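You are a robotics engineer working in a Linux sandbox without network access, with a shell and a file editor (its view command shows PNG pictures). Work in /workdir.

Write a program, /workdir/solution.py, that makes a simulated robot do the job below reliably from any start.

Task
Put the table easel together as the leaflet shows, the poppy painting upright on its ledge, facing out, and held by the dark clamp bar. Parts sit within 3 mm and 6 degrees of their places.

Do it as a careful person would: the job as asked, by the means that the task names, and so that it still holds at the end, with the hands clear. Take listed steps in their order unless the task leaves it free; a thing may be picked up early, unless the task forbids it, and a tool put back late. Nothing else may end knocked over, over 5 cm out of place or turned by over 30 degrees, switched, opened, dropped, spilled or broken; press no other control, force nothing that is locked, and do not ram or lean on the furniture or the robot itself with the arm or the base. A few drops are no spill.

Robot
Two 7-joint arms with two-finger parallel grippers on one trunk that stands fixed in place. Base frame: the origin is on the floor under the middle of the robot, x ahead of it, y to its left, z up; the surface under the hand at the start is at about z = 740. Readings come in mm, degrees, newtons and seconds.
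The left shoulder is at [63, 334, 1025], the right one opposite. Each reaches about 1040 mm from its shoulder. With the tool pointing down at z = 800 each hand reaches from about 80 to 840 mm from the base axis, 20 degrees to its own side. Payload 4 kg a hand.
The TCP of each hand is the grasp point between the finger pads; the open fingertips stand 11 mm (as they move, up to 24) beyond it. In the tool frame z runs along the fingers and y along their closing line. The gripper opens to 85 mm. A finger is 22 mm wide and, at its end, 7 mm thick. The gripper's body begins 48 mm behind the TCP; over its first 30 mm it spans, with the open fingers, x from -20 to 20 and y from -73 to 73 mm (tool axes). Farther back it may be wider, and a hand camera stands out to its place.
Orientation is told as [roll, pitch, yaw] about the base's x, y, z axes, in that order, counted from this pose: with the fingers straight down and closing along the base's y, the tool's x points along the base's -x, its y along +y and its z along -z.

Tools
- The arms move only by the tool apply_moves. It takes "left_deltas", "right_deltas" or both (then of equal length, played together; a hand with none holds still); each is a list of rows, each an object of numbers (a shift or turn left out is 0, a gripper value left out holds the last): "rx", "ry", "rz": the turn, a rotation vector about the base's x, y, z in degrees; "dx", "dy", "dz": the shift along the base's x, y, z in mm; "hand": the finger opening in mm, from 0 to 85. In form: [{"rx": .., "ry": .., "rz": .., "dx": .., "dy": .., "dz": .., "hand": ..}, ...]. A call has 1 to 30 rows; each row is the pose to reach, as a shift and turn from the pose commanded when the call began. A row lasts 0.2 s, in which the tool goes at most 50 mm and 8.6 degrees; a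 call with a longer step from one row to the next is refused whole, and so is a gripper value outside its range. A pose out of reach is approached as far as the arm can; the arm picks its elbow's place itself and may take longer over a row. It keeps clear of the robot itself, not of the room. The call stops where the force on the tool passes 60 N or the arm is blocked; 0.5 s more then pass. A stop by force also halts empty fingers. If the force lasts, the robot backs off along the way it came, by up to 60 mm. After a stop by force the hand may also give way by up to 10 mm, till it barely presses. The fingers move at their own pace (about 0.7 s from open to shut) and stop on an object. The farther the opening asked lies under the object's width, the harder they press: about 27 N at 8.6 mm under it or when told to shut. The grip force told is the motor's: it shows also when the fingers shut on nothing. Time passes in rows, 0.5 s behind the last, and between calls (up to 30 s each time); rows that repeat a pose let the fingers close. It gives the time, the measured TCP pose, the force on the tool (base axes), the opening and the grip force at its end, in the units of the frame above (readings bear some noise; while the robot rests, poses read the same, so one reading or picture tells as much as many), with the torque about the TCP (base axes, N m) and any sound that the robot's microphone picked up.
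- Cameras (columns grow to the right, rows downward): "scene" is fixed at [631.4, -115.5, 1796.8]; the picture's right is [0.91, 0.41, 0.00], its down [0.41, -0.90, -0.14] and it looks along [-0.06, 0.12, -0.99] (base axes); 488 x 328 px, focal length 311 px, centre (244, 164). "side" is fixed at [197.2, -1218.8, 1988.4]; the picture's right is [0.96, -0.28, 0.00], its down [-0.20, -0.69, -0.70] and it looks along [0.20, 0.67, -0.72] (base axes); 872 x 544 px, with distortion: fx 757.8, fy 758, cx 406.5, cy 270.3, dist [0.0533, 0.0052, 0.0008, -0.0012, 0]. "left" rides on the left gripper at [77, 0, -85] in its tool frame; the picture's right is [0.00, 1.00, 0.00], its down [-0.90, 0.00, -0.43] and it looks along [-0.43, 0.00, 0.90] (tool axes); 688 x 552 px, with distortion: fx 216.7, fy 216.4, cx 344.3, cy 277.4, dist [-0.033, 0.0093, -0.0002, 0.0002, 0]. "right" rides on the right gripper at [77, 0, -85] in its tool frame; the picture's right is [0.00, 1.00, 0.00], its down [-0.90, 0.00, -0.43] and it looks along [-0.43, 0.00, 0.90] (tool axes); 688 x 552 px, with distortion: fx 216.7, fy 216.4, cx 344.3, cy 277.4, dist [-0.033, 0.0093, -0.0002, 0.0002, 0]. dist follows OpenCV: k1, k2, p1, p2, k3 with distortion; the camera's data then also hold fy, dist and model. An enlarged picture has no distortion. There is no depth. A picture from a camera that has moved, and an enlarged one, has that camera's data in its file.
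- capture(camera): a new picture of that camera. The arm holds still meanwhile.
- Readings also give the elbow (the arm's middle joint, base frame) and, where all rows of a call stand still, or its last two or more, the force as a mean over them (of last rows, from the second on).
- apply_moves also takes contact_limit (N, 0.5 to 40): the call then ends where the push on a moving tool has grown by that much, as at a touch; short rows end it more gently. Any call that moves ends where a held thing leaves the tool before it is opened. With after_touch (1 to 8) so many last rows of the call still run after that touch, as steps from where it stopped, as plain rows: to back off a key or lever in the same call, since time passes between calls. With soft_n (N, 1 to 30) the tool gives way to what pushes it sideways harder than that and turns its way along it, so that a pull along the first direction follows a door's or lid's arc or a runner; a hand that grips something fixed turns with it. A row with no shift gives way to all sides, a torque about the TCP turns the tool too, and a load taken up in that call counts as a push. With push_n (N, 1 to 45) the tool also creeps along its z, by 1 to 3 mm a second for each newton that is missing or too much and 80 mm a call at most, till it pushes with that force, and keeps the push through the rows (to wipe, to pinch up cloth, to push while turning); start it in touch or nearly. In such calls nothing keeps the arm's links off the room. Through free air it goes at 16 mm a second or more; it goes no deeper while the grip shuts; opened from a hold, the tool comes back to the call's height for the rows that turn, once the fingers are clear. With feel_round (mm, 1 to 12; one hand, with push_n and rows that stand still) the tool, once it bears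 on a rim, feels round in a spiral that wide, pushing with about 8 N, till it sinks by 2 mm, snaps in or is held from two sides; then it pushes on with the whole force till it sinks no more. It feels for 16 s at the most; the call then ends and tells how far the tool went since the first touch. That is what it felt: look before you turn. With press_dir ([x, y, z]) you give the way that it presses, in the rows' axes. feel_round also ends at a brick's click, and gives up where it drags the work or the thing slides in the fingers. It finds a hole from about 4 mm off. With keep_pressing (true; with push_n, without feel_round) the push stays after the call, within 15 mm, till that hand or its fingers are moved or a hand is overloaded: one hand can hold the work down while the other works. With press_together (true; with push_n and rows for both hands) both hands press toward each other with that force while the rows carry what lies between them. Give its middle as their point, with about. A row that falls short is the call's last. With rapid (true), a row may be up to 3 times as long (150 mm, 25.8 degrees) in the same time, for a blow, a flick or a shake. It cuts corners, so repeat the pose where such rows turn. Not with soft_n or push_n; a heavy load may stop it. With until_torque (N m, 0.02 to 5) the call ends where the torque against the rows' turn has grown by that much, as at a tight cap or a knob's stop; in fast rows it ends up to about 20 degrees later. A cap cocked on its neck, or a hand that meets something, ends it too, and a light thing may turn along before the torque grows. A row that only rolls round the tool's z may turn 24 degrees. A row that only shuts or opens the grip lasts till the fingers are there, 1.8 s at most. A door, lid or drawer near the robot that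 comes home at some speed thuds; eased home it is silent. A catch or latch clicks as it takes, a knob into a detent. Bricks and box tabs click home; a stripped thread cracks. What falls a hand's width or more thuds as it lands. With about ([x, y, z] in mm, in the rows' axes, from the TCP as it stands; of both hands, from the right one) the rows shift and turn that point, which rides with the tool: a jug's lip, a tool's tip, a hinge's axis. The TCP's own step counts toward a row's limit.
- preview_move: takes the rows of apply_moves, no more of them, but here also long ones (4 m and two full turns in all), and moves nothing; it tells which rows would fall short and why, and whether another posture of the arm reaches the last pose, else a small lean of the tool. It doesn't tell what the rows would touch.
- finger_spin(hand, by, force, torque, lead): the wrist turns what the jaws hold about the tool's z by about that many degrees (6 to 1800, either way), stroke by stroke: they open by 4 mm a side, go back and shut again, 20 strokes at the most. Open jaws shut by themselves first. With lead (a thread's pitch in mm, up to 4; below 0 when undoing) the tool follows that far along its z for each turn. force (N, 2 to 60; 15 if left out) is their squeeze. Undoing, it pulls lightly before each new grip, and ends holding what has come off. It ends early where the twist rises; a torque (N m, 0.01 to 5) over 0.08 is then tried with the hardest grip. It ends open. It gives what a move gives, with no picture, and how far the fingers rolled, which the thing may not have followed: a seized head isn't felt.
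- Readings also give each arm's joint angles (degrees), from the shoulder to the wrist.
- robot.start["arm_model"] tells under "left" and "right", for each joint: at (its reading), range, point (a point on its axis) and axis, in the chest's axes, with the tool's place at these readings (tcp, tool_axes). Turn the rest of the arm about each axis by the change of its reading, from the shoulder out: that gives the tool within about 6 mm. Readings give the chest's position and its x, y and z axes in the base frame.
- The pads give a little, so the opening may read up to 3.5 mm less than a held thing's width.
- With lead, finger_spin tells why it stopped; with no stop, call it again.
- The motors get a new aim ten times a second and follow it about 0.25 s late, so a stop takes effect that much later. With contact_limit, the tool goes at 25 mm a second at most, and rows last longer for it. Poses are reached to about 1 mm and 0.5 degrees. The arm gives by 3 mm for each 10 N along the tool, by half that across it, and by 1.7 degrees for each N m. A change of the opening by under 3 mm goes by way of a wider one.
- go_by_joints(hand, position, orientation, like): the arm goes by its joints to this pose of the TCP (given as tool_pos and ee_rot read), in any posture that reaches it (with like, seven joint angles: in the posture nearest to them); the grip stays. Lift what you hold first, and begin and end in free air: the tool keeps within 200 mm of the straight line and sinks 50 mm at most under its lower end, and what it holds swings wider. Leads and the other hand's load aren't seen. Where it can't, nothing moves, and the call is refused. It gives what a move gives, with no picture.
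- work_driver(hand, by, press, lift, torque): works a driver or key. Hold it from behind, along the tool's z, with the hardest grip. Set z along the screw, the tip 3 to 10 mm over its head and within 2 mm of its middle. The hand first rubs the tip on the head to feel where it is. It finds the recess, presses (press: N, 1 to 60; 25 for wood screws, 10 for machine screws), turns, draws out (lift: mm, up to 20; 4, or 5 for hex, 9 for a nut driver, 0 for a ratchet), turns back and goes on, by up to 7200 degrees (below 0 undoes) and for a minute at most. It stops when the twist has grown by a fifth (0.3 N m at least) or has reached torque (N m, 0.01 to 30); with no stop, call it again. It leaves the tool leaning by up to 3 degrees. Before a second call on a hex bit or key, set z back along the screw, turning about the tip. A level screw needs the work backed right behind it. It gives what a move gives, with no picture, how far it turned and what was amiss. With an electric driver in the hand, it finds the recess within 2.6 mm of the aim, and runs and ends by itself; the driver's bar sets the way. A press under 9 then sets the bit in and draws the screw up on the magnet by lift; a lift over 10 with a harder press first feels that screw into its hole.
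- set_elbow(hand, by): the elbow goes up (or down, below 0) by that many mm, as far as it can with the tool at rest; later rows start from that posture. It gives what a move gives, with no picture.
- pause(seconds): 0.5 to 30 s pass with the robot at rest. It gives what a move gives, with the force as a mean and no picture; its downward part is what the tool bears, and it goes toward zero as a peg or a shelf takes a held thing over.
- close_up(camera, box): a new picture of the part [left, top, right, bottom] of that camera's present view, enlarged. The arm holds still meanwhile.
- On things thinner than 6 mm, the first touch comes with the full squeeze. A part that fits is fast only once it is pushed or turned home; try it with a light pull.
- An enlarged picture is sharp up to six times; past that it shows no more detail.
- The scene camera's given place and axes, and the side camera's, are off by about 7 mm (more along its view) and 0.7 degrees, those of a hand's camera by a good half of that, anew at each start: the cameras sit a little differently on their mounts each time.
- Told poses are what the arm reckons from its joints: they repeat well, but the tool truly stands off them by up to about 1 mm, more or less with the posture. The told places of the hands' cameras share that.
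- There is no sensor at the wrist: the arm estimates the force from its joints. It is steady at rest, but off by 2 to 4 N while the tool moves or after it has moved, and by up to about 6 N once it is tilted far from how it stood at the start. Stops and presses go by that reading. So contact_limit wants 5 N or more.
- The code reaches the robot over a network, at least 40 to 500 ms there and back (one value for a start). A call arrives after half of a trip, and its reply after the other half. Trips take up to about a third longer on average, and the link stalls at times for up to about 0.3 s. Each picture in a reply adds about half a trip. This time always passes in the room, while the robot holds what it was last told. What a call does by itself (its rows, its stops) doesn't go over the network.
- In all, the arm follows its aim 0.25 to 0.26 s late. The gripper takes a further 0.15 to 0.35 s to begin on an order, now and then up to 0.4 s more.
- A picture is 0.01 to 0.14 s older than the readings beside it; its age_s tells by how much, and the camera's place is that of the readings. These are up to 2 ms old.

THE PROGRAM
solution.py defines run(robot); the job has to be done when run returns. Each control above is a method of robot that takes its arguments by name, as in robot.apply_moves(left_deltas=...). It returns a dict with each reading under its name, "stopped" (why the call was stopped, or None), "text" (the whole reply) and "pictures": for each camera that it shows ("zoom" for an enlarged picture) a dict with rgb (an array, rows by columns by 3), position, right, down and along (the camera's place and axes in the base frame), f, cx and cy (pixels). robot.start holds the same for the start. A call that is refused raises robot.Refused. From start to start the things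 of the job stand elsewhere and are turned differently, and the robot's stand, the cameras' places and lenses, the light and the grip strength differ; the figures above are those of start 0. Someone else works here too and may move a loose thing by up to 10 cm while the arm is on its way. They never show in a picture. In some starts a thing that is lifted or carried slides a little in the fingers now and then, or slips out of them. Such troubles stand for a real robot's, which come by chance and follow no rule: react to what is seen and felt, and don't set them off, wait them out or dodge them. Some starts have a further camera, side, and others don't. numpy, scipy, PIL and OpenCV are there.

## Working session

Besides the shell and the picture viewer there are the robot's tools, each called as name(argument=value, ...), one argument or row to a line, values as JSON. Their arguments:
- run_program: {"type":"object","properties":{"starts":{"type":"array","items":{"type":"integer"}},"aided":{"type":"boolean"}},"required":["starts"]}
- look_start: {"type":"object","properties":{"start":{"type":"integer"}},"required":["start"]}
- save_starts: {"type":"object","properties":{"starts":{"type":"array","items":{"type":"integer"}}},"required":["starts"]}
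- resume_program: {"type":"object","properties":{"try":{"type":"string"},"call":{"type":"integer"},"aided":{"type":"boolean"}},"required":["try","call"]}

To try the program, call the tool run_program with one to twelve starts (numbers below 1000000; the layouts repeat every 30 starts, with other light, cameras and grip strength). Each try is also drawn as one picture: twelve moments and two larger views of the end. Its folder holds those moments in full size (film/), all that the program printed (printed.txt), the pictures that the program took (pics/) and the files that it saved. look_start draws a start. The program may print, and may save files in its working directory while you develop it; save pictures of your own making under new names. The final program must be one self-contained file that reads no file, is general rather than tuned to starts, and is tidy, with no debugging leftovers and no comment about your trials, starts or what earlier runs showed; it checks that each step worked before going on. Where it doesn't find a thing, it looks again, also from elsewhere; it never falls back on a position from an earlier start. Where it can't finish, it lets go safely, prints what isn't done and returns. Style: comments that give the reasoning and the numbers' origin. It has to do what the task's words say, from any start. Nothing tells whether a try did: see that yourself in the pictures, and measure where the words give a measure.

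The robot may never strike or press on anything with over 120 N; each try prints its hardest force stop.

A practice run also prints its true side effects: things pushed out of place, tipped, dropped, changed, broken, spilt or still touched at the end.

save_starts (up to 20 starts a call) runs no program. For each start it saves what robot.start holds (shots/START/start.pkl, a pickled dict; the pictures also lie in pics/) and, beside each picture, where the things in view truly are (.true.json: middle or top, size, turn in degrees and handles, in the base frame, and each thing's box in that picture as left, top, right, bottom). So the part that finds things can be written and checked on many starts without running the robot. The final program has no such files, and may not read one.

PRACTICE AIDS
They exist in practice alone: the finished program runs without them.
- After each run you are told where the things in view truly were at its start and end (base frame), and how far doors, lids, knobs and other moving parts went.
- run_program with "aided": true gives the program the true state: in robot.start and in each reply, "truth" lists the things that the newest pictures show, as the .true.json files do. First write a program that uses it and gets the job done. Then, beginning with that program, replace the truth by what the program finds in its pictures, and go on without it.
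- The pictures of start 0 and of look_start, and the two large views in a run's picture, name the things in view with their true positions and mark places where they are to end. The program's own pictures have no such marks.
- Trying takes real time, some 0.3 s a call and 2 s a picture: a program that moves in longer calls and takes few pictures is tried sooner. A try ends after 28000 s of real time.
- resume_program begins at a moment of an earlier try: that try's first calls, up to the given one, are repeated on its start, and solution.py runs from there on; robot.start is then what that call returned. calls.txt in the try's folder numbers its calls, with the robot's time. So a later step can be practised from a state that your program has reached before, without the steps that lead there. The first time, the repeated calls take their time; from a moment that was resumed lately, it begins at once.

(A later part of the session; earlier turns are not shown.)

View /workdir/v/r_346_verify.png

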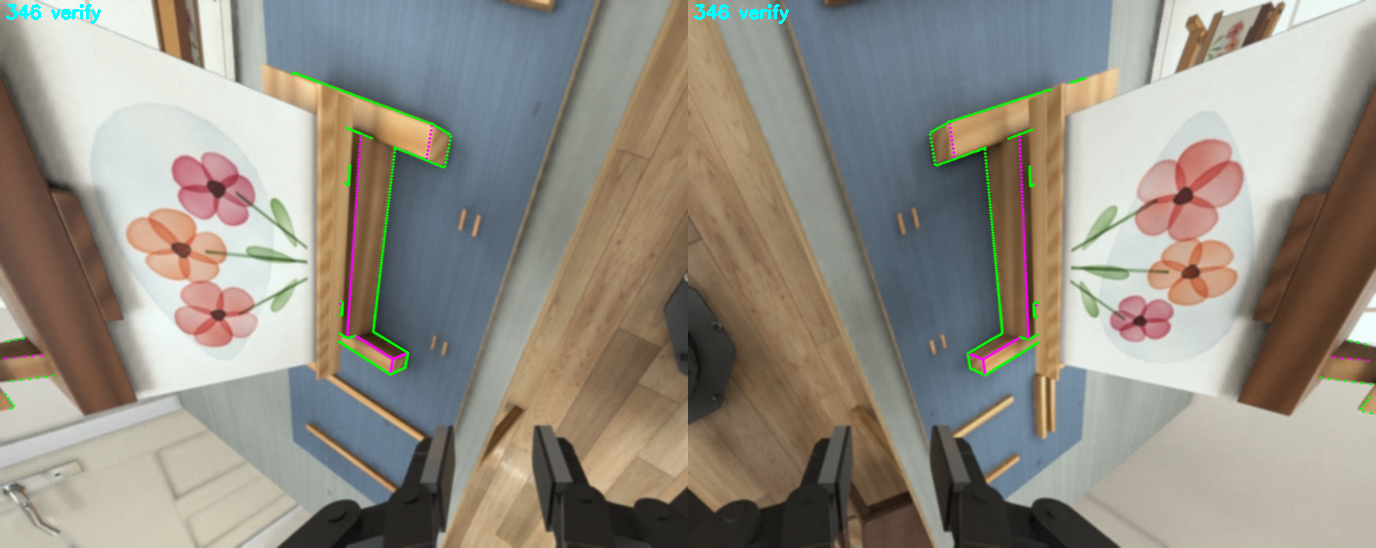

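```bash
cd /workdir && sed -n '255,512p' runs/027_start14/dev.txt | grep -v '   cand\|^review\|^board' | cut -c1-230 | head -110
```

```text
   #182 t=340.7 r apply [619.6, -137.7, 899.6] [0.1, -14.7, 180.0] F [0.1, -0.2, -1.2] o 32.4 0.0 J [13, 58, -9, 40, 3, 95, -19] 
   #183 t=342.9 l apply [462.6, 71.6, 940.1] [26.8, -12.1, -93.5] F [0.0, -1.3, 0.5] o 23.6 0.0 J [57, 15, 26, 121, -11, 16, -112] 
   #185 t=346.5 l apply [437.0, 404.7, 1089.2] [-0.2, -0.2, -134.8] F [0.0, -2.1, 0.8] o 23.6 0.0 J [15, 10, 33, 88, -5, 83, -27] 
   #186 t=348.6 l apply [437.1, 404.7, 1089.2] [-0.2, -0.2, -134.8] F [-0.4, -1.4, 1.3] o 84.8 0.2 J [15, 10, 33, 88, -5, 83, -27] 
   #188 t=354.9 r apply [414.4, -120.5, 836.3] [0.1, -12.9, 89.3] F [0.7, 0.4, -0.5] o 28.4 0.1 J [20, 28, 0, 116, -22, 32, -93] 
grasp right peg 1 2 0
pick peg [414.49 -86.08 755.68] [ 38.93  -0.33 175.72] (1.0, 93) err [-0.51 -0.08  0.68]
   #190 t=356.6 r apply [414.3, -115.4, 822.0] [0.0, -12.9, 89.8] F [-0.4, 0.2, -1.1] o 28.4 0.1 J [19, 30, -3, 116, -21, 29, -94] 
   #191 t=359.3 r apply [414.4, -105.3, 778.7] [0.0, -12.9, 89.8] F [1.0, 0.2, -0.9] o 28.4 0.1 J [19, 36, -5, 117, -23, 22, -92] {'contact_limit': 10}
   #192 t=360.9 r apply [414.4, -105.3, 778.8] [0.0, -12.9, 90.3] F [1.6, 0.2, -1.1] o 13.7 31.4 J [19, 36, -5, 117, -23, 22, -92] 
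   #193 t=363.1 r apply [414.8, -104.9, 823.4] [0.0, -12.9, 90.3] F [0.0, 1.0, -2.7] o 13.7 31.9 J [21, 30, -2, 115, -21, 30, -94] 
   #195 t=366.3 r apply [421.0, -108.1, 1069.3] [-1.7, -12.8, 90.9] F [0.2, 0.5, -1.4] o 0.0 25.8 J [26, 10, 3, 91, -12, 71, -108]  heard: thud stopped in row 12 (right hand): the held thing left the tool; the commanded pose is no
The right peg: it slipped out of the fingers.
   #196 t=368.5 r apply [419.2, -121.2, 1127.2] [-1.6, -12.8, 90.9] F [0.0, 1.2, -3.1] o 0.0 26.3 J [25, 8, 4, 83, -12, 82, -109] 
   #198 t=371.2 r apply [337.8, -13.9, 1055.4] [0.1, 0.1, 90.0] F [-0.2, 0.0, -1.7] o 0.0 25.5 J [45, 15, -3, 86, 1, 78, -139] 
   #201 t=373.9 r apply [449.2, -13.3, 1062.6] [0.1, 0.1, 90.0] F [-0.8, 0.5, -1.5] o 0.0 25.3 J [38, 26, 0, 68, 0, 85, -129] 
   #204 t=377.1 r apply [338.6, -15.1, 1055.3] [0.1, 0.1, 90.0] F [1.5, -0.4, -1.6] o 0.0 25.7 J [46, 15, -2, 86, 0, 78, -139] 
   #207 t=379.7 r apply [449.9, -15.5, 1063.0] [0.1, 0.1, 90.0] F [-0.7, -1.2, -1.7] o 0.0 26.1 J [38, 26, 0, 68, 0, 85, -128] 
found peg NOT FOUND
found peg [425.67 -63.   765.8 ] [-61.18 -80.15  80.72] (0.98, 133) err [-0.33 -1.   -0.2 ]
   #210 t=392.5 r apply [412.1, -63.3, 902.8] [9.5, -1.8, -46.6] F [1.1, 0.4, -1.2] o 28.1 0.1 J [2, 30, -49, 108, 35, 46, 63] 
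   #211 t=395.9 r apply [398.9, -80.1, 846.3] [0.0, -13.2, 32.3] F [0.1, 1.2, -2.7] o 28.1 0.0 J [-3, 39, -59, 120, 63, 41, 116] 
grasp right peg 3 6 1
pick peg [427.65 -61.23 765.28] [ 27.5  -12.87 119.08] (0.88, 92) err [ 1.65  0.77 -0.72]
   #213 t=397.6 r apply [403.4, -76.5, 831.2] [0.0, -13.1, 31.9] F [-0.4, 0.5, -1.2] o 28.1 0.0 J [-1, 41, -56, 119, 65, 40, 113] 
   #214 t=400.2 r apply [412.1, -71.2, 786.7] [0.0, -13.1, 31.8] F [0.1, -0.1, -1.4] o 28.1 0.0 J [2, 46, -50, 119, 75, 36, 105] {'contact_limit': 10}
   #215 t=402.0 r apply [411.9, -70.8, 787.6] [0.0, -13.1, 31.8] F [-0.8, -0.2, 1.0] o 0.0 22.1 J [2, 46, -50, 119, 75, 37, 105] 
The right peg: the fingers shut to 0 mm, not 14.
   #216 t=403.3 r apply [409.7, -71.6, 801.9] [0.0, -13.2, 31.9] F [0.8, -0.1, -2.0] o 0.0 25.9 J [1, 44, -52, 119, 72, 37, 108]  stopped in row 4 (right hand): the held thing left the tool; the commanded pose is now the measured 
The right peg: the right arm was stopped: stopped in row 4 (right hand): the held thing left the tool; the commanded pose is now the measured one.
   #217 t=405.5 r apply [398.0, -79.3, 859.4] [-0.1, -13.2, 31.9] F [0.5, -0.3, -2.9] o 0.0 25.7 J [-4, 38, -61, 119, 60, 43, 117] 
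   #219 t=410.3 r apply [449.5, -267.4, 926.3] [27.0, 0.1, -35.0] F [-0.1, 1.8, -2.8] o 0.0 25.3 J [-63, 38, -79, 121, 32, 33, 113] 
   #222 t=416.7 r apply [293.7, 46.8, 926.0] [26.8, 0.0, -129.8] F [-0.1, -1.8, -2.5] o 0.0 25.8 J [70, 32, -5, 92, 28, 70, -39] 
verify post [524.12  22.76 880.93] [0.28 0.18 0.62] (0.96, 266) err [-0.88 -0.24 -0.07]
verify base [524.49 -37.2  768.01] [0.02 0.03 0.  ] (0.94, 859) err [-0.51 -0.2   1.01]
INSPECT left post 223 [-0.76  0.59 -1.09  0.26  0.15  0.62] (np.float64(1.4578721566464818), np.float64(0.6919054744726862))
verify post [524.46 -97.7  881.76] [0.23 0.01 0.72] (1.0, 351) err [-0.54 -0.7   0.76]
verify base [524.46 -36.96 767.95] [0.04 0.02 0.03] (0.93, 810) err [-0.54  0.04  0.95]
INSPECT right post 223 [-0.04 -0.22 -0.15  0.2  -0.01  0.69] (np.float64(0.46120523366609617), np.float64(0.7157052207838059))
verify peg [524.24  30.25 815.06] [-2.57  0.44  0.35] (0.88, 93) err [-0.76 -0.75  1.06]
verify base [524.62 -37.2  768.02] [ 0.03  0.03 -0.01] (0.93, 862) err [-0.38 -0.2   1.02]
verify post [524.23  22.68 882.03] [0.23 0.15 0.35] (0.99, 261) err [-0.77 -0.32  1.03]
INSPECT left peg 223 [ 0.23  0.3  -0.01 -2.8   0.28  0.  ] (np.float64(0.37770613609384773), np.float64(2.8136480459055693))
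verify peg [ 525.22 -107.2   817.45] [   0.14   -3.6  -176.54] (0.44, 103) err [ 97.22 -47.2   51.45]
verify base [524.57 -36.92 768.  ] [0.03 0.02 0.02] (0.93, 866) err [-0.43  0.08  1.  ]
verify post [524.52 -97.77 882.05] [ 0.17 -0.01  0.28] (1.0, 326) err [-0.48 -0.77  1.05]
INSPECT right peg 223 [ 0.81 -2.44  1.61 -0.42 -0.04  2.19] (np.float64(3.0289661088567454), np.float64(2.2270095090324213))
   #225 t=422.7 r apply [343.6, -138.4, 1054.8] [0.1, -0.1, -90.1] F [0.4, 1.4, -1.4] o 0.0 25.9 J [4, 7, -33, 98, 4, 75, 51] 
   #228 t=425.6 r apply [510.5, -138.6, 1054.3] [0.0, -0.1, -90.2] F [0.1, 0.4, -1.0] o 0.0 25.8 J [6, 27, -28, 72, 13, 83, 56] 
   #231 t=429.1 r apply [342.6, -137.1, 1054.8] [0.1, -0.1, -90.2] F [1.7, -0.2, -1.6] o 0.0 26.0 J [4, 7, -33, 98, 4, 75, 51] 
   #234 t=431.7 r apply [454.0, -136.9, 1062.2] [0.1, -0.1, -90.1] F [-1.1, 0.6, -1.1] o 0.0 25.5 J [5, 20, -30, 81, 10, 81, 54] 
found peg NOT FOUND
found peg [426.65 -60.48 765.73] [-58.36 -77.47  81.91] (0.91, 108) err [-1.35 -0.48 -0.27]
   #237 t=441.2 r apply [394.7, -63.4, 845.7] [0.1, -13.1, 4.0] F [0.4, 0.7, -1.3] o 28.1 0.0 J [16, 32, -38, 116, 50, 38, 93] 
grasp right peg 4 8 3
pick peg [429.44 -60.68 765.52] [ 21.7  -17.7   91.18] (0.91, 92) err [ 1.44 -0.68 -0.48]
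   #239 t=442.9 r apply [401.3, -62.7, 831.3] [0.1, -13.2, 3.5] F [-0.9, 0.1, -2.1] o 28.1 0.0 J [18, 34, -36, 116, 53, 36, 91] 
   #240 t=445.6 r apply [410.5, -62.4, 786.8] [0.0, -13.1, 3.4] F [0.7, 0.5, -0.9] o 28.1 0.0 J [21, 39, -30, 117, 61, 31, 84] {'contact_limit': 10}
   #241 t=447.4 r apply [410.4, -61.7, 788.1] [0.1, -13.1, 3.4] F [-1.7, 0.7, -0.6] o 0.0 22.2 J [21, 39, -30, 116, 60, 31, 84] 
The right peg: the fingers shut to 0 mm, not 14.
   #242 t=448.5 r apply [410.6, -62.5, 794.1] [0.2, -13.2, 3.3] F [-1.0, 0.2, -1.4] o 0.0 26.0 J [21, 38, -31, 116, 59, 32, 85]  stopped in row 3 (right hand): the held thing left the tool; the commanded pose is now the measured o
The right peg: the right arm was stopped: stopped in row 3 (right hand): the held thing left the tool; the commanded pose is now the measured one.
   #243 t=450.7 r apply [396.0, -63.6, 851.7] [0.0, -13.1, 3.4] F [1.1, 0.3, -3.0] o 0.0 25.5 J [16, 32, -39, 115, 49, 39, 94] 
   #245 t=455.1 r apply [447.9, -265.0, 926.2] [26.9, 0.1, -35.0] F [0.2, 3.1, -2.8] o 0.0 25.9 J [-60, 32, -72, 122, 19, 30, 126] 
   #248 t=461.8 r apply [292.4, 48.4, 926.2] [26.7, 0.0, -129.8] F [0.3, -0.2, -1.6] o 0.0 25.0 J [75, 32, 0, 92, 25, 69, -36] 
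verify post [524.01  22.74 880.68] [0.33 0.19 0.56] (0.99, 267) err [-0.99 -0.26 -0.32]
verify base [524.3  -37.22 768.  ] [ 0.03  0.04 -0.01] (0.94, 853) err [-0.7  -0.22  1.  ]
INSPECT left post 249 [-0.72  0.69 -1.35  0.3   0.15  0.57] (np.float64(1.681991793862809), np.float64(0.6616047543723168))
verify post [524.33 -97.69 881.81] [0.28 0.02 0.48] (1.0, 351) err [-0.67 -0.69  0.81]
verify base [524.3  -36.95 767.95] [0.04 0.04 0.01] (0.93, 815) err [-0.7   0.05  0.95]
INSPECT right post 249 [-0.03 -0.13 -0.09  0.23 -0.01  0.47] (np.float64(0.39665282691566467), np.float64(0.5237304935168455))
verify peg [523.76  30.31 815.22] [-2.68  0.28 -0.78] (0.8, 95) err [-1.24 -0.69  1.22]
verify base [524.45 -37.17 768.02] [ 0.03  0.05 -0.02] (0.93, 861) err [-0.55 -0.17  1.02]
verify post [524.13  22.63 882.04] [0.25 0.13 0.35] (0.99, 264) err [-0.87 -0.37  1.04]
INSPECT left peg 249 [-0.18  0.38  0.15 -2.94  0.14 -1.13] (np.float64(0.44522181352090817), np.float64(3.1498268299312446))
verify peg [ 524.85 -106.96  816.7 ] [   0.04   -2.54 -176.64] (0.45, 105) err [ 95.85 -46.96  50.7 ]
verify base [524.42 -36.93 768.  ] [0.03 0.03 0.  ] (0.92, 864) err [-0.58  0.07  1.  ]
verify post [524.38 -97.79 882.05] [0.2  0.   0.14] (0.99, 326) err [-0.62 -0.79  1.05]
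INSPECT right peg 249 [ 0.74 -2.11  1.37 -0.18 -0.03  2.34] (np.float64(2.6254355387000454), np.float64(2.342441332563641))
   #251 t=468.3 r apply [346.1, -138.2, 1055.0] [0.1, 0.0, -89.8] F [0.6, 0.4, -1.4] o 0.0 25.3 J [14, 6, -21, 98, 2, 75, 53] 
   #254 t=471.2 r apply [512.1, -137.6, 1054.9] [0.0, 0.0, -89.8] F [0.2, -0.4, -0.2] o 0.0 25.5 J [12, 26, -18, 71, 8, 82, 60] 
   #257 t=474.7 r apply [345.9, -137.8, 1055.0] [0.1, 0.0, -89.8] F [1.2, -0.8, -1.5] o 0.0 25.8 J [13, 6, -22, 98, 2, 75, 53] 
   #260 t=477.7 r apply [512.3, -138.2, 1054.4] [0.0, 0.0, -89.8] F [0.5, -0.6, -1.3] o 0.0 25.6 J [11, 26, -18, 71, 8, 82, 60] 
found peg NOT FOUND
found peg [427.19 -60.01 766.39] [-89.47 -13.71  13.58] (0.98, 191) err [-1.81 -0.01  0.39]
   #263 t=489.4 r apply [441.5, -87.6, 845.9] [0.0, -13.1, 118.9] F [1.0, 0.6, 0.4] o 28.1 0.1 J [26, 33, 3, 102, -20, 47, -69] 
   #264 t=490.2 r apply [441.8, -87.6, 846.4] [0.0, -13.0, 119.0] F [0.7, 0.3, 0.4] o 28.1 0.1 J [26, 33, 3, 102, -20, 47, -69] 
grasp right peg 3 6 2
pick peg [426.71 -57.61 764.97] [ -32.42  -10.91 -149.07] (0.9, 92) err [-2.29  2.39 -1.03]
   #266 t=491.9 r apply [439.0, -81.9, 830.6] [-0.1, -13.0, 118.4] F [0.8, 0.2, 0.0] o 28.1 0.1 J [26, 35, 3, 103, -21, 44, -69] 
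   #267 t=494.6 r apply [434.0, -73.3, 786.8] [-0.1, -13.0, 118.4] F [0.1, -0.1, -0.2] o 28.1 0.1 J [26, 40, 2, 105, -23, 37, -67] {'contact_limit': 10}
   #268 t=496.2 r apply [434.5, -73.1, 788.6] [-0.2, -13.1, 118.1] F [0.2, 0.2, 1.5] o 5.9 30.1 J [26, 39, 2, 105, -23, 38, -67] 
The right peg: the fingers shut to 6 mm, not 14.
   #269 t=497.8 r apply [434.5, -72.9, 786.4] [-0.2, -13.1, 118.1] F [0.7, 0.2, -0.7] o 16.0 0.0 J [26, 40, 1, 105, -23, 37, -67] 
   #270 t=500.1 r apply [441.0, -84.9, 845.5] [-0.2, -13.1, 118.1] F [0.6, -0.1, -2.0] o 16.0 0.1 J [26, 33, 4, 102, -21, 46, -69] 
   #272 t=504.6 r apply [301.0, -114.9, 964.9] [-17.2, 0.1, 130.2] F [2.0, 1.0, -1.9] o 16.0 0.1 J [42, -3, 0, 129, 1, 36, -92] 
   #275 t=510.5 r apply [292.3, 48.2, 926.4] [26.8, 0.0, -130.2] F [0.4, -1.8, -1.8] o 16.0 0.1 J [62, 34, -19, 91, 35, 74, -45] 
verify post [524.24  22.85 882.25] [ 0.14 -0.2   0.65] (0.99, 291) err [-0.76 -0.15  1.25]
verify base [525.25 -37.31 768.02] [ 0.    0.   -0.03] (0.93, 864) err [ 0.25 -0.31  1.02]
INSPECT left post 276 [-0.59  0.47  0.22  0.14 -0.21  0.68] (np.float64(0.9017078263653896), np.float64(0.7242528938794603))
verify post [524.48 -97.53 882.51] [-0.02 -0.25  0.36] (1.0, 330) err [-0.52 -0.53  1.51]
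verify base [525.16 -37.19 768.  ] [ 0.   -0.01 -0.01] (0.93, 890) err [ 0.16 -0.19  1.  ]
INSPECT right post 276 [-0.1  -0.38  0.51 -0.02 -0.24  0.37] (np.float64(0.720553217211307), np.float64(0.4376448211674559))
verify peg [524.48  30.34 815.43] [-4.56  0.21 -1.6 ] (0.87, 106) err [-0.52 -0.66  1.43]
verify base [525.31 -37.31 768.03] [-0.    0.   -0.03] (0.93, 867) err [ 0.31 -0.31  1.03]
verify post [524.32  22.78 882.04] [ 0.09 -0.24  0.47] (0.99, 282) err [-0.68 -0.22  1.04]
INSPECT left peg 276 [-0.06  0.45  0.38 -4.65  0.43 -2.08] (np.float64(0.5953364961661044), np.float64(5.109047283507535))
verify peg [ 523.71 -105.49  816.9 ] [   0.02    3.31 -176.88] (0.48, 107) err [ 95.71 -45.49  50.9 ]
verify base [525.17 -37.12 768.01] [-0.   -0.01 -0.01] (0.93, 870) err [ 0.17 -0.12  1.01]
verify post [524.54 -97.52 882.07] [-0.01 -0.29  0.2 ] (1.0, 299) err [-0.46 -0.52  1.07]
```

View /workdir/runs/027_start14/film.png

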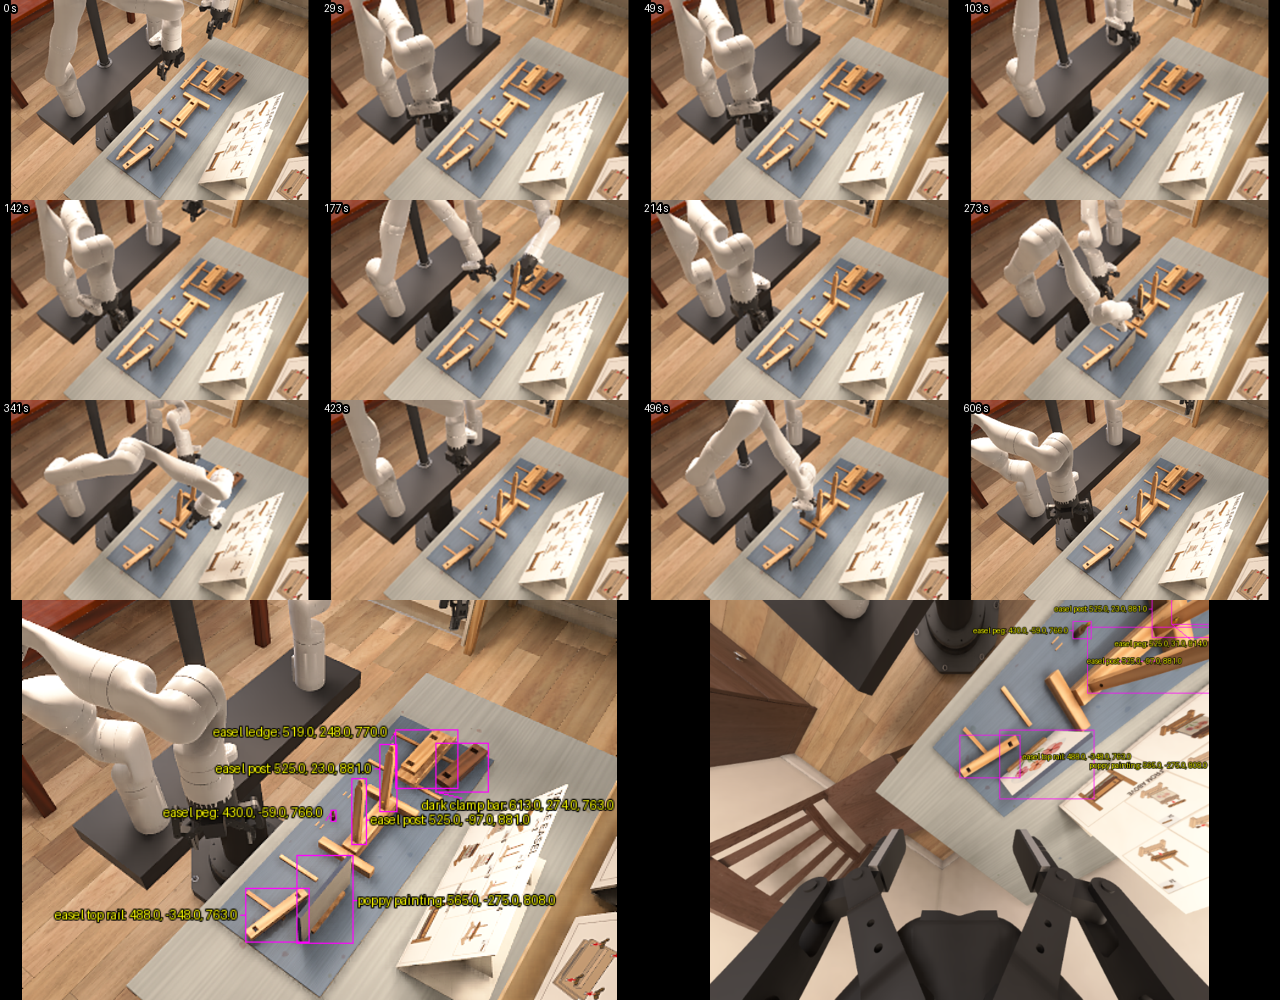

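```bash
cd /workdir && for s in 0 1 3 14; do echo == $s; grep -B3 -A1 'slipped out' runs/027_start$s/dev.txt | sed 's/J \[[^]]*\]//; s/; the commanded.*//' | cut -c1-220;  grep -A40 'slipped out' runs/027_start$s/dev.txt | grep '^found'; done
```

```text
== 0
   #72 t=175.1 l apply [470.3, 189.1, 776.6] [-0.8, 39.7, 89.3] F [0.5, -1.4, 2.1] o 33.9 0.1  {'contact_limit': 10}
   #73 t=176.9 l apply [470.4, 189.3, 776.7] [-0.8, 39.7, 89.3] F [0.4, -1.5, 2.5] o 19.9 26.3  
   #74 t=179.3 l apply [470.7, 189.2, 821.7] [-0.8, 39.7, 89.2] F [2.1, -2.0, 3.2] o 0.0 2.1   heard: thud
The left post: it slipped out of the fingers.
   #75 t=180.2 l apply [470.6, 189.2, 821.3] [-0.8, 39.7, 89.3] F [0.6, -1.0, 3.1] o 0.0 22.3   stopped in row 1 (left hand): the held thing left the tool
found post [472.68 213.54 763.2 ] [  0.37 126.44 126.73] (0.91, 484) err [1.68 1.54 0.2 ]
found painting NOT FOUND
found painting NOT FOUND
== 1
   #311 t=521.2 r apply [663.9, -103.7, 777.6] [0.1, -21.9, 87.7] F [-0.4, -0.8, 1.0] o 32.9 0.1  {'contact_limit': 10}
   #312 t=522.8 r apply [663.9, -103.7, 777.4] [0.1, -21.9, 87.2] F [-0.3, -0.5, 1.0] o 23.9 28.8  
   #313 t=525.0 r apply [663.8, -103.9, 822.2] [0.1, -21.9, 87.2] F [0.7, -0.8, 0.0] o 0.0 23.3   stopped in row 8 (right hand): the held thing left the tool
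The top rail: it slipped out of the fingers.
   #314 t=527.1 r apply [662.8, -126.6, 877.6] [0.1, -21.9, 87.2] F [1.1, -0.7, 0.1] o 0.0 23.5  
found top rail [642.51 -79.98 756.07] [   5.16    0.69 -167.7 ] (1.0, 300) err [0.51 0.02 1.07]
== 3
   #91 t=203.7 r apply [369.2, -326.0, 775.9] [0.0, 39.8, -89.9] F [0.6, -0.2, 0.6] o 33.6 0.0  {'contact_limit': 10}
   #92 t=205.5 r apply [369.2, -326.2, 775.9] [0.0, 39.8, -89.8] F [0.3, -0.3, 0.7] o 20.0 39.0  
   #93 t=208.1 r apply [369.1, -326.2, 820.6] [0.0, 39.7, -89.9] F [0.7, 1.8, -0.1] o 0.0 31.2   stopped in row 8 (right hand): the held thing left the tool
The right post: it slipped out of the fingers.
   #94 t=210.5 r apply [369.6, -365.3, 866.7] [0.0, 39.6, -90.0] F [0.7, 0.9, -0.6] o 0.0 30.9  
found post [ 369.02 -335.56  762.13] [89.54 -1.82 -1.27] (0.97, 480) err [-1.98 -2.56 -0.87]
== 14
   #56 t=130.9 l apply [421.0, 187.1, 778.2] [-1.0, 34.7, 89.4] F [1.0, -0.9, 2.8] o 20.0 31.7  
   #57 t=133.1 l apply [420.7, 187.0, 822.9] [-1.0, 34.7, 89.4] F [0.1, -0.8, 1.3] o 20.0 32.0  
   #59 t=135.9 l apply [428.8, 174.7, 928.3] [9.6, 35.2, 107.0] F [0.2, -2.8, 1.5] o 0.0 25.7   stopped in row 10 (left hand): the held thing left the tool
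The left post: it slipped out of the fingers.
   #60 t=138.2 l apply [429.1, 211.2, 976.9] [9.5, 35.2, 106.9] F [-0.9, -1.1, 1.2] o 0.0 25.8  
--
   #106 t=222.6 r apply [419.0, -259.3, 777.1] [0.5, 45.1, -89.6] F [-0.7, 2.7, -1.3] o 34.0 0.1  {'contact_limit': 10}
   #107 t=224.3 r apply [418.6, -259.0, 777.4] [0.5, 45.2, -89.1] F [-1.0, 2.4, -2.0] o 20.0 31.8  
   #108 t=226.6 r apply [419.1, -259.4, 822.3] [0.5, 45.1, -89.1] F [0.2, 1.7, -4.0] o 0.0 25.2   stopped in row 8 (right hand): the held thing left the tool
The right post: it slipped out of the fingers.
   #109 t=228.8 r apply [419.2, -302.1, 864.7] [0.5, 45.1, -89.1] F [-1.4, 2.7, -2.3] o 0.0 24.5  
--
   #192 t=360.9 r apply [414.4, -105.3, 778.8] [0.0, -12.9, 90.3] F [1.6, 0.2, -1.1] o 13.7 31.4  
   #193 t=363.1 r apply [414.8, -104.9, 823.4] [0.0, -12.9, 90.3] F [0.0, 1.0, -2.7] o 13.7 31.9  
   #195 t=366.3 r apply [421.0, -108.1, 1069.3] [-1.7, -12.8, 90.9] F [0.2, 0.5, -1.4] o 0.0 25.8   heard: thud stopped in row 12 (right hand): the held thing left the tool
The right peg: it slipped out of the fingers.
   #196 t=368.5 r apply [419.2, -121.2, 1127.2] [-1.6, -12.8, 90.9] F [0.0, 1.2, -3.1] o 0.0 26.3  
found post [421.81 220.08 764.13] [ -0.88 126.82 126.62] (0.87, 492) err [1.81 0.08 1.13]
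found post [ 417.56 -286.21  763.81] [89.97  0.9   0.44] (0.96, 480) err [-1.44  0.79  0.81]
found peg NOT FOUND
found peg [425.67 -63.   765.8 ] [-61.18 -80.15  80.72] (0.98, 133) err [-0.33 -1.   -0.2 ]
```

```bash
cd /workdir && sed -n '127,390p' runs/027_start0/dev.txt | grep -v '   cand\|^board' | sed 's/J \[[^]]*\]//; s/; the commanded.*//' | grep -v '^review.*(0\.[89]\|^review.*(1\.0' | cut -c1-180 | grep -v '^   #' | head -120
```

```text
grasp left post 5 10 1
pick post [470.71 221.16 763.01] [ -0.6  126.67 127.23] (1.0, 176) err [0.71 2.16 0.01]
The left post: it slipped out of the fingers.
The left post: the left arm was stopped: stopped in row 1 (left hand): the held thing left the tool
review post [470.47 220.06 809.24] [ -1.44 128.56 125.97] (0.21, 496) err [-0.53  8.06 46.24]
review post [ 469.91 -288.23  763.49] [90.11 -0.07 -0.07] (0.0, 0) err [-0.09  0.77  0.49]
review top rail [ 530.15 -284.55  763.67] [-0.03 -1.23 -0.05] (0.0, 0) err [0.15 0.45 0.67]
review peg [465.08 -86.25 754.68] [   0.62   -9.59 -178.42] (0.0, 0) err [ 0.08 -0.25 -0.32]
found post [472.68 213.54 763.2 ] [  0.37 126.44 126.73] (0.91, 484) err [1.68 1.54 0.2 ]
found painting NOT FOUND
found painting NOT FOUND
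found painting NOT FOUND
found painting NOT FOUND
found painting NOT FOUND
found painting NOT FOUND
grasp left post 5 10 1
pick post [471.74 214.06 763.01] [  0.32 126.27 126.9 ] (1.0, 176) err [0.74 2.06 0.01]
  moved [-0.58 -1.1   0.11 -0.75  0.    0.7 ] post [574.63  26.34 945.7 ] [-0.65  0.07  0.62] (0.97, 105) err [-0.37  1.34  1.7 ]
  moved [-0.47 -0.28  0.    0.09 -0.04 -0.22] base [574.71 -34.63 767.51] [ 0.09 -0.04 -0.3 ] (0.95, 707) err [-0.29  0.37  0.51]
  rel [-0.55 -0.53 64.1  -0.74  0.11  0.92]
  moved [-0.04  0.03  0.01  0.41 -0.19  0.18] post [574.28  24.08 922.15] [ 0.45 -0.45 -0.12] (1.0, 169) err [-0.72  0.08  1.15]
  moved [ 0.07 -0.12  0.05  0.04 -0.06  0.05] base [574.76 -34.76 767.56] [ 0.13 -0.1  -0.25] (0.97, 697) err [-0.24  0.24  0.56]
  rel [ 0.25 -0.18 40.46  0.32 -0.36  0.13]
  peck 0 [0. 0. 0.] [ 0.16  0.1  -2.17  0.03  0.1   0.3 ]
  moved [ 0.14  0.12 -0.03  0.24  0.06  0.37] post [575.22  25.07 882.47] [0.1  0.01 0.39] (1.0, 159) err [-0.78  0.07  1.47]
  moved [-0.03 -0.13  0.05  0.01 -0.01 -0.04] base [574.73 -34.89 767.61] [ 0.14 -0.1  -0.29] (0.97, 799) err [-0.27  0.11  0.61]
  rel [ 0.14  0.16  0.72 -0.04  0.11  0.68]
verify post [574.87  24.77 882.6 ] [ 0.46 -0.17  0.05] (1.0, 227) err [-0.13 -0.23  1.6 ]
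verify base [574.97 -34.79 767.58] [ 0.09 -0.12 -0.21] (0.97, 865) err [-0.03  0.21  0.58]
INSPECT left post 150 [ 0.03  0.57  0.92  0.37 -0.06  0.27] (np.float64(1.084145568173907), np.float64(0.457111904991027))
CHECKPOINT 150 cpu 117
grasp right post 5 10 1
pick post [ 469.94 -289.26  762.99] [   0.05 -127.48  126.97] (1.0, 168) err [-0.06 -0.26 -0.01]
  moved [-0.19  0.04  0.9   0.48 -0.32  1.89] post [574.31 -95.86 946.67] [ 0.28 -0.52  1.36] (1.0, 90) err [-1.69 -1.86  0.67]
  moved [ 0.66 -1.52  0.04  0.   -0.01 -0.03] base [575.66 -36.28 767.55] [ 0.   -0.01 -0.24] (0.97, 506) err [ 0.66 -1.28  0.55]
  rel [ 0.05  1.07 65.13  0.28 -0.51  1.61]
  moved [-0.21 -0.04  0.03  0.43  0.93  0.07] post [577.49 -97.36 922.35] [ 0.01  0.76 -0.38] (0.96, 161) err [ 0.49 -2.36  1.35]
  moved [-0.16 -0.01  0.11  0.   -0.    0.11] base [575.5  -36.29 767.65] [ 0.01 -0.01 -0.14] (0.97, 444) err [ 0.5  -1.29  0.65]
  rel [ 0.42 -1.03 40.71  0.01  0.77 -0.25]
  peck 0 [0. 0. 0.] [-0.1   0.15 -1.03  0.29  0.3  -0.18]
  peck 1 [0. 0. 0.] [-0.22 -0.05 -1.23  0.29  0.3  -0.08]
  moved [-0.19 -0.06  0.01  0.07  0.32  0.04] post [576.61 -96.07 920.6 ] [ 0.26  0.55 -0.35] (1.0, 163) err [ 1.61 -2.07  1.6 ]
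  moved [-0.03  0.14  0.08  0.02 -0.    0.01] base [575.47 -36.16 767.74] [ 0.03 -0.02 -0.13] (0.97, 430) err [ 0.47 -1.16  0.74]
  rel [ 0.04  0.68 38.9   0.24  0.56 -0.22]
  peck 2 [0. 0. 0.] [-0.44 -0.2  -1.38 -0.18  0.05  0.07]
  peck 3 [-0.   -0.45 -0.  ] [-0.65 -0.43 -1.36 -0.07  0.18  0.03]
  peck 4 [0.   0.45 0.  ] [-0.49  1.5   0.48  0.12  0.04 -0.13]
  peck 5 [ 0.45 -0.    0.  ] [ 1.42 -0.27  0.16  0.02 -0.09 -0.08]
  peck 6 [-0.45  0.   -0.  ] [ 0.    0.23  0.56  0.02  0.05 -0.13]
  moved [-0.12  0.02 -0.14 -0.14 -0.02 -0.16] post [575.   -95.9  920.49] [-0.29 -0.05 -0.39] (1.0, 165) err [ 1.   -2.9   1.49]
  moved [ 0.02 -1.09  0.08  0.02 -0.   -0.13] base [575.49 -37.25 767.82] [ 0.05 -0.02 -0.26] (0.96, 429) err [ 0.49 -1.25  0.82]
  rel [-0.11  0.68 38.72 -0.34 -0.03 -0.13]
  peck 7 [ 0.45 -0.45  0.  ] [-0.45  0.06 -1.44 -0.14  0.1   0.02]
  peck 8 [-0.45  0.45 -0.  ] [-0.83 -0.21 -1.56 -0.24  0.1  -0.08]
  peck 9 [0.45 0.45 0.  ] [ 2.11  0.29  0.51  0.06 -0.3   0.07]
  peck 10 [-0.45 -0.45 -0.  ] [ 0.95 -1.25 -1.72 -0.15 -0.56  0.07]
The right post: it catches on an edge.
verify post [577.36  23.47 881.99] [-0.02 -0.15 -0.07] (1.0, 358) err [1.36 0.47 0.99]
verify base [577.81 -36.78 767.48] [ 0.   -0.   -0.49] (0.93, 954) err [1.81 0.22 0.48]
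INSPECT left post 210 [-0.63  0.22  0.51 -0.02 -0.15  0.42] (np.float64(0.9636236658129724), np.float64(0.4420999331276356))
review clamp bar [675.22 300.49 762.42] [ -7.57   9.27 107.5 ] (0.0, 0) err [1.22 1.49 0.42]
found painting NOT FOUND
found painting NOT FOUND
found painting NOT FOUND
found painting NOT FOUND
found painting NOT FOUND
found painting NOT FOUND
  moved [ 1.36  0.5   0.12 -0.9  -1.16 -1.05] post [576.43 -93.13 946.29] [-1.08 -1.02 -1.72] (1.0, 89) err [-0.57 -0.13  1.29]
  moved [-0.41 -1.27  0.04 -0.   -0.02 -0.13] base [577.01 -37.18 767.56] [-0.   -0.02 -0.53] (0.97, 661) err [ 1.01 -0.18  0.56]
  rel [ 2.24  1.59 64.78 -1.08 -1.   -1.19]
  moved [-0.13  0.19  0.18  0.4   0.51  0.14] post [577.9  -97.65 922.3 ] [ 0.24  0.57 -0.59] (0.93, 160) err [ 0.9  -0.65  1.3 ]
  moved [-0.17  0.04  0.04  0.01 -0.02  0.08] base [576.83 -37.15 767.6 ] [ 0.01 -0.03 -0.45] (0.97, 592) err [ 0.83 -0.15  0.6 ]
  rel [ 0.25  0.04 40.72  0.23  0.6  -0.14]
  peck 0 [0. 0. 0.] [-0.25 -0.32 -4.52  0.02 -0.1  -0.08]
  moved [ 0.15  0.32  0.01 -0.11 -0.16  0.46] post [575.57 -97.01 882.29] [ 0.02 -0.3  -0.07] (0.95, 150) err [ 0.57 -0.01  1.29]
  moved [-0.04  0.47  0.02 -0.09  0.   -0.02] base [576.79 -36.65 767.61] [-0.08 -0.03 -0.48] (0.95, 729) err [0.79 0.35 0.61]
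  rel [-0.06 -0.31  0.6   0.09 -0.27  0.4 ]
verify post [576.19 -96.85 882.69] [-0.27 -0.04 -0.04] (0.93, 211) err [0.19 0.15 1.69]
verify base [576.86 -36.61 767.59] [-0.04 -0.03 -0.5 ] (0.9, 799) err [0.86 0.39 0.59]
INSPECT right post 257 [-0.06 -0.83  1.06 -0.22 -0.01  0.46] (np.float64(1.3488668324411726), np.float64(0.5118084136685226))
CHECKPOINT 257 cpu 156
```

```bash
cd /workdir && f() { sed 's/J \[[^]]*\]//; s/; the commanded.*//; s/np.float64//g' | cut -c1-190; }; sed -n '1,127p' runs/027_start0/dev.txt | grep 'painting' | f; echo; sed -n '951,967p' runs/027_start0/dev.txt | f; echo; sed -n '180,204p' runs/027_start4/dev.txt | f; echo;  sed -n '420,441p' runs/027_start1/dev.txt | f
```

```text
   cand painting [ 711.36 -190.81  807.34] 0.24 410 -4.0
   cand painting [ 711.36 -190.81  807.34] 0.24 410 -4.0
   cand painting [ 715.28 -214.18  805.12] 0.25 392 -5.4
   cand painting [ 715.28 -214.18  805.12] 0.25 392 -5.4
   cand painting [411.25 241.33 802.62] 0.41 492 -1.2
   cand painting [411.25 241.33 802.62] 0.41 492 -1.2
   cand painting [411.13 260.04 802.09] 0.44 456 -2.3
   cand painting [410.75 227.85 801.  ] 0.34 496 -1.3
found painting NOT FOUND
found painting NOT FOUND
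   cand painting [ 403.47 -461.86  772.52] 0.32 464 -26.0
   cand painting [ 404.07 -466.06  773.13] 0.32 468 -25.7
   cand painting [ 403.76 -464.14  772.38] 0.32 467 -25.9
   cand painting [ 403.98 -501.46  772.74] 0.23 482 -26.0
   cand painting [ 709.51 -114.02  806.86] 0.22 400 -4.0
   cand painting [ 709.51 -114.02  806.86] 0.22 400 -4.0
   cand painting [696.78 -72.63 816.75] 0.2 494 -0.7
   cand painting [698.31 -65.07 812.19] 0.2 462 -4.0
   cand painting [407.08 393.84 784.52] 0.24 496 -26.0
   cand painting [409.58 410.02 796.19] 0.25 481 -12.9
   cand painting [407.08 393.83 784.52] 0.24 496 -26.0
   cand painting [409.58 410.02 796.19] 0.25 481 -12.9
found painting NOT FOUND
found painting NOT FOUND

   #648 t=1323.7 l apply [571.0, 35.3, 1089.3] [-0.1, -22.6, -90.7] F [0.2, -0.5, 1.6] o 54.2 0.0  
   #650 t=1327.7 l apply [443.4, 404.3, 1088.0] [0.0, -0.1, -90.0] F [-1.6, -0.9, 0.8] o 54.2 0.1  
   #651 t=1329.7 l apply [443.4, 404.2, 1088.0] [0.0, -0.1, -90.0] F [-1.8, -0.7, 0.7] o 85.0 0.0  
   #653 t=1335.2 r apply [529.7, -312.6, 842.7] [-0.5, -11.6, 90.1] F [1.9, 1.2, 1.2] o 37.4 0.1  
grasp top rail 5 10 8
pick top rail [ 530.37 -284.49  763.25] [-0.05 -0.4  -0.06] (1.0, 220) err [0.37 0.51 0.25]
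   #655 t=1337.2 r apply [530.5, -309.2, 828.2] [-0.5, -11.7, 90.1] F [3.6, -0.4, -0.3] o 37.4 0.1  
   #656 t=1340.2 r apply [530.0, -299.4, 784.4] [-0.2, -12.1, 90.0] F [2.8, 0.8, 1.2] o 37.4 0.0  {'contact_limit': 10}
   #657 t=1342.1 r apply [530.0, -299.4, 784.6] [-0.2, -12.1, 90.0] F [2.4, 1.6, 0.8] o 24.2 26.7  
   #658 t=1344.5 r apply [530.7, -299.1, 828.9] [-0.2, -12.1, 90.0] F [2.1, -1.0, -0.2] o 24.2 26.9  
   #660 t=1350.3 r apply [577.3, -52.4, 1068.7] [0.1, -11.9, 88.8] F [3.6, 0.7, -1.1] o 24.2 27.1  
   #662 t=1355.2 l apply [398.0, -38.4, 1023.2] [32.0, -0.1, -115.0] F [-1.5, 0.4, 0.8] o 85.0 0.0  
  moved [-0.14 -0.89  0.46  0.03 -0.12 -0.  ] top rail [ 577.41  -38.41 1048.66] [-0.07 -0.02 -1.18] (0.99, 365) err [-0.59 -0.41  1.66]
  moved [-0.37  0.21 -0.    0.16 -0.53  0.49] post [576.81  22.81 881.51] [ 0.17 -0.52 -0.56] (1.0, 78) err [ 0.81 -0.19  0.51]
  moved [-0.19  0.45 -0.01 -1.05 -0.44  0.09] post [574.99 -94.21 881.48] [-1.04 -0.45 -0.95] (0.45, 72) err [-0.01  2.79  0.48]
The top rail: the post isn't to be seen where it should be.
   #667 t=1361.7 r apply [440.5, -405.5, 1088.7] [0.1, 0.2, 89.9] F [0.2, -0.4, -0.6] o 24.2 26.5  

   #133 t=286.8 l apply [566.7, 73.5, 833.7] [25.5, -11.8, -97.6] F [1.3, 0.8, -0.1] o 13.9 21.8  
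  moved [ 0.09  0.16  0.06 -0.3  -0.08 -0.61] peg [575.3   56.04 814.2 ] [ 0.38 -0.18 -1.9 ] (1.0, 135) err [0.3  0.04 0.2 ]
  moved [ 0.31  0.36  0.14  0.25 -0.26 -0.03] post [574.7   23.99 881.69] [ 0.81 -0.28 -0.96] (0.99, 131) err [-0.3  -1.01  0.69]
  moved [ 0.1   0.16 -0.03  0.02  0.06  0.04] base [575.6  -34.89 767.07] [0.05 0.07 0.36] (0.91, 153) err [0.6  0.11 0.07]
  rel [ 0.15 24.11 -0.6  -0.42  0.11 -0.94]
   #137 t=290.0 l apply [566.6, 66.5, 833.6] [25.5, -11.7, -97.0] F [1.0, 0.9, 0.0] o 13.9 22.0  {'contact_limit': 10}
   #138 t=292.2 l apply [566.3, 57.7, 834.9] [25.5, -11.0, -96.6] F [0.3, 1.4, -0.5] o 13.9 21.4  
  peck 0 [0. 0. 0.] [ 0.17 -4.27  0.36  0.37  0.02  0.06]
   #139 t=293.6 l apply [566.3, 48.7, 834.5] [25.5, -11.0, -96.5] F [0.5, 2.8, -1.0] o 13.9 21.7  {'contact_limit': 10}
   #140 t=295.0 l apply [566.7, 47.0, 834.9] [25.5, -10.9, -96.3] F [-0.1, 5.3, 0.2] o 13.9 21.3  {'contact_limit': 5}
   #141 t=296.0 l apply [566.7, 47.2, 834.9] [25.5, -11.0, -96.5] F [0.0, 2.7, -0.1] o 13.9 21.9  
  moved [-0.03 -0.24 -0.37 -0.7   0.04 -0.57] peg [575.64  29.93 814.81] [ 0.48 -0.23 -1.37] (0.98, 55) err [-0.36 -0.07 -0.19]
  moved [ 0.45 -1.2   0.04  0.2   0.05 -0.42] post [575.25  22.34 881.73] [ 1.   -0.23 -1.38] (1.0, 100) err [0.25 0.34 0.73]
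  moved [ 0.35 -1.08  0.05 -0.03  0.08 -0.31] base [575.97 -35.97 767.12] [0.02 0.15 0.05] (0.98, 176) err [0.97 0.03 0.12]
  rel [-0.06 -0.58 -0.06 -0.52  0.    0.02]
   #145 t=299.4 l apply [565.9, 46.8, 834.9] [25.5, -11.0, -96.5] F [0.3, 2.2, 0.0] o 24.0 0.0  
   #146 t=301.8 l apply [541.4, 60.5, 888.1] [25.5, -11.0, -96.5] F [1.6, 0.3, -0.2] o 24.0 0.0  
   #147 t=303.4 r apply [510.9, -135.8, 783.0] [0.2, -15.0, 0.1] F [-1.7, 0.6, -0.8] o 32.4 0.1  
   #148 t=305.8 r apply [495.3, -135.5, 841.4] [0.2, -15.0, 0.1] F [-1.4, -0.1, -1.3] o 32.9 0.0  
verify peg [578.77  31.44 812.98] [ 1.96 -1.62  4.88] (0.88, 101) err [ 1.77 -0.56 -1.02]
verify base [576.7  -35.88 767.16] [-0.01  0.15 -0.27] (0.99, 331) err [ 0.7  -0.88  0.16]
verify post [577.04  23.48 881.73] [ 0.59  0.15 -2.09] (1.0, 117) err [ 0.04 -1.52  0.73]
INSPECT left peg 150 [ 1.63  0.28 -1.83  1.36 -1.83  6.96] ((2.470684347395472), (7.325302201566798))
The left peg: it isn't home.
   #151 t=310.0 l apply [517.1, 73.1, 941.2] [25.5, -11.0, -96.5] F [1.0, -0.2, -0.1] o 24.0 0.0  

  moved [ 0.41  0.3  -0.12 -0.03  0.03 -0.09] top rail [ 524.91   15.71 1023.21] [ 0.05 -0.19 -1.74] (0.97, 577) err [-0.09  0.71  1.21]
  moved [-0.03 -0.4   0.   -0.08  0.02 -0.13] post [525.64  75.   881.91] [-0.82  0.28 -0.09] (0.93, 76) err [2.64 1.   0.91]
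  moved [ 0.13 -0.22 -0.01  0.05  0.11  0.14] post [524.23 -45.98 881.91] [-0.37 -0.39 -0.44] (0.97, 66) err [0.23 0.02 0.91]
  rel [ 0.1   0.05 23.31  0.04 -0.19 -0.47]
   #339 t=576.8 r apply [524.9, 1.2, 1035.0] [0.5, -13.5, 88.7] F [-0.5, -1.5, 1.7] o 23.9 29.2  
  peck 0 [0. 0. 0.] [ 0.19  0.72 -4.62 -0.05  0.21  0.12]
   #340 t=578.1 r apply [524.6, 1.0, 1022.1] [0.3, -13.5, 88.8] F [-0.7, -1.3, 4.9] o 23.9 28.5  {'contact_limit': 10}
   #341 t=579.5 r apply [525.0, 0.9, 1022.0] [0.1, -13.6, 88.8] F [-1.1, -1.1, 11.2] o 23.9 28.6  {'contact_limit': 8.0}
   #342 t=580.3 r apply [524.5, 0.6, 1022.1] [0.4, -13.5, 88.7] F [-0.5, -0.6, 3.1] o 23.9 29.1  
  moved [-0.27 -0.07 -0.11  0.02 -0.08  0.09] top rail [ 524.39   15.91 1000.27] [-0.03  0.03 -1.18] (0.96, 536) err [-0.61  0.91  1.27]
  moved [ 0.14 -0.43 -0.03 -0.    0.14  0.45] post [526.07  74.58 881.88] [-0.83  0.41  0.36] (0.85, 42) err [1.07 0.58 0.88]
  moved [-0.11 -0.04  0.1  -0.16  0.03  0.18] post [524.2  -45.65 882.01] [-0.53 -0.36 -0.26] (0.87, 42) err [0.2  0.35 1.01]
  rel [-0.8   0.13  0.34 -0.02  0.03  0.41]
   #346 t=582.7 r apply [524.5, 0.8, 1021.4] [0.4, -13.5, 88.7] F [-0.5, -0.8, 0.1] o 34.0 0.0  
   #347 t=584.9 r apply [524.7, -13.3, 1080.0] [0.4, -13.5, 88.7] F [0.4, -0.4, -0.2] o 34.0 0.0  
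verify top rail [ 522.24   15.84 1000.34] [ 0.   -0.57 -0.17] (0.98, 403) err [-0.76  0.84  1.34]
verify base [524.52  13.6  767.91] [0.01 0.01 0.1 ] (0.95, 413) err [-0.48  0.6   0.91]
verify post [525.92  74.76 881.87] [-0.97  0.34  0.78] (0.67, 28) err [1.92 0.76 0.87]
verify post [523.52 -45.63 882.04] [-0.49 -0.57 -0.13] (0.89, 30) err [-0.48  0.37  1.04]
INSPECT top rail 349 [-2.33  0.08  0.4  -0.02 -0.59  1.93] ((4.37049661468928), (2.018941978329917))
The top rail: it isn't home.
   #351 t=588.9 l apply [437.2, 404.8, 1088.6] [-0.2, 0.1, 134.7] F [1.2, -0.3, 0.1] o 85.1 0.0  
```

```bash
cd /workdir && (timeout 150 env OMP_NUM_THREADS=1 python3 tools/replay.py 027_start0 scene > /tmp/o.txt; ls v | grep r_)
```

```text
r_039_scene.png
r_047_scene.png
r_067_scene.png
r_082_scene.png
r_099_scene.png
r_121_scene.png
r_214_scene.png
r_222_scene.png
```

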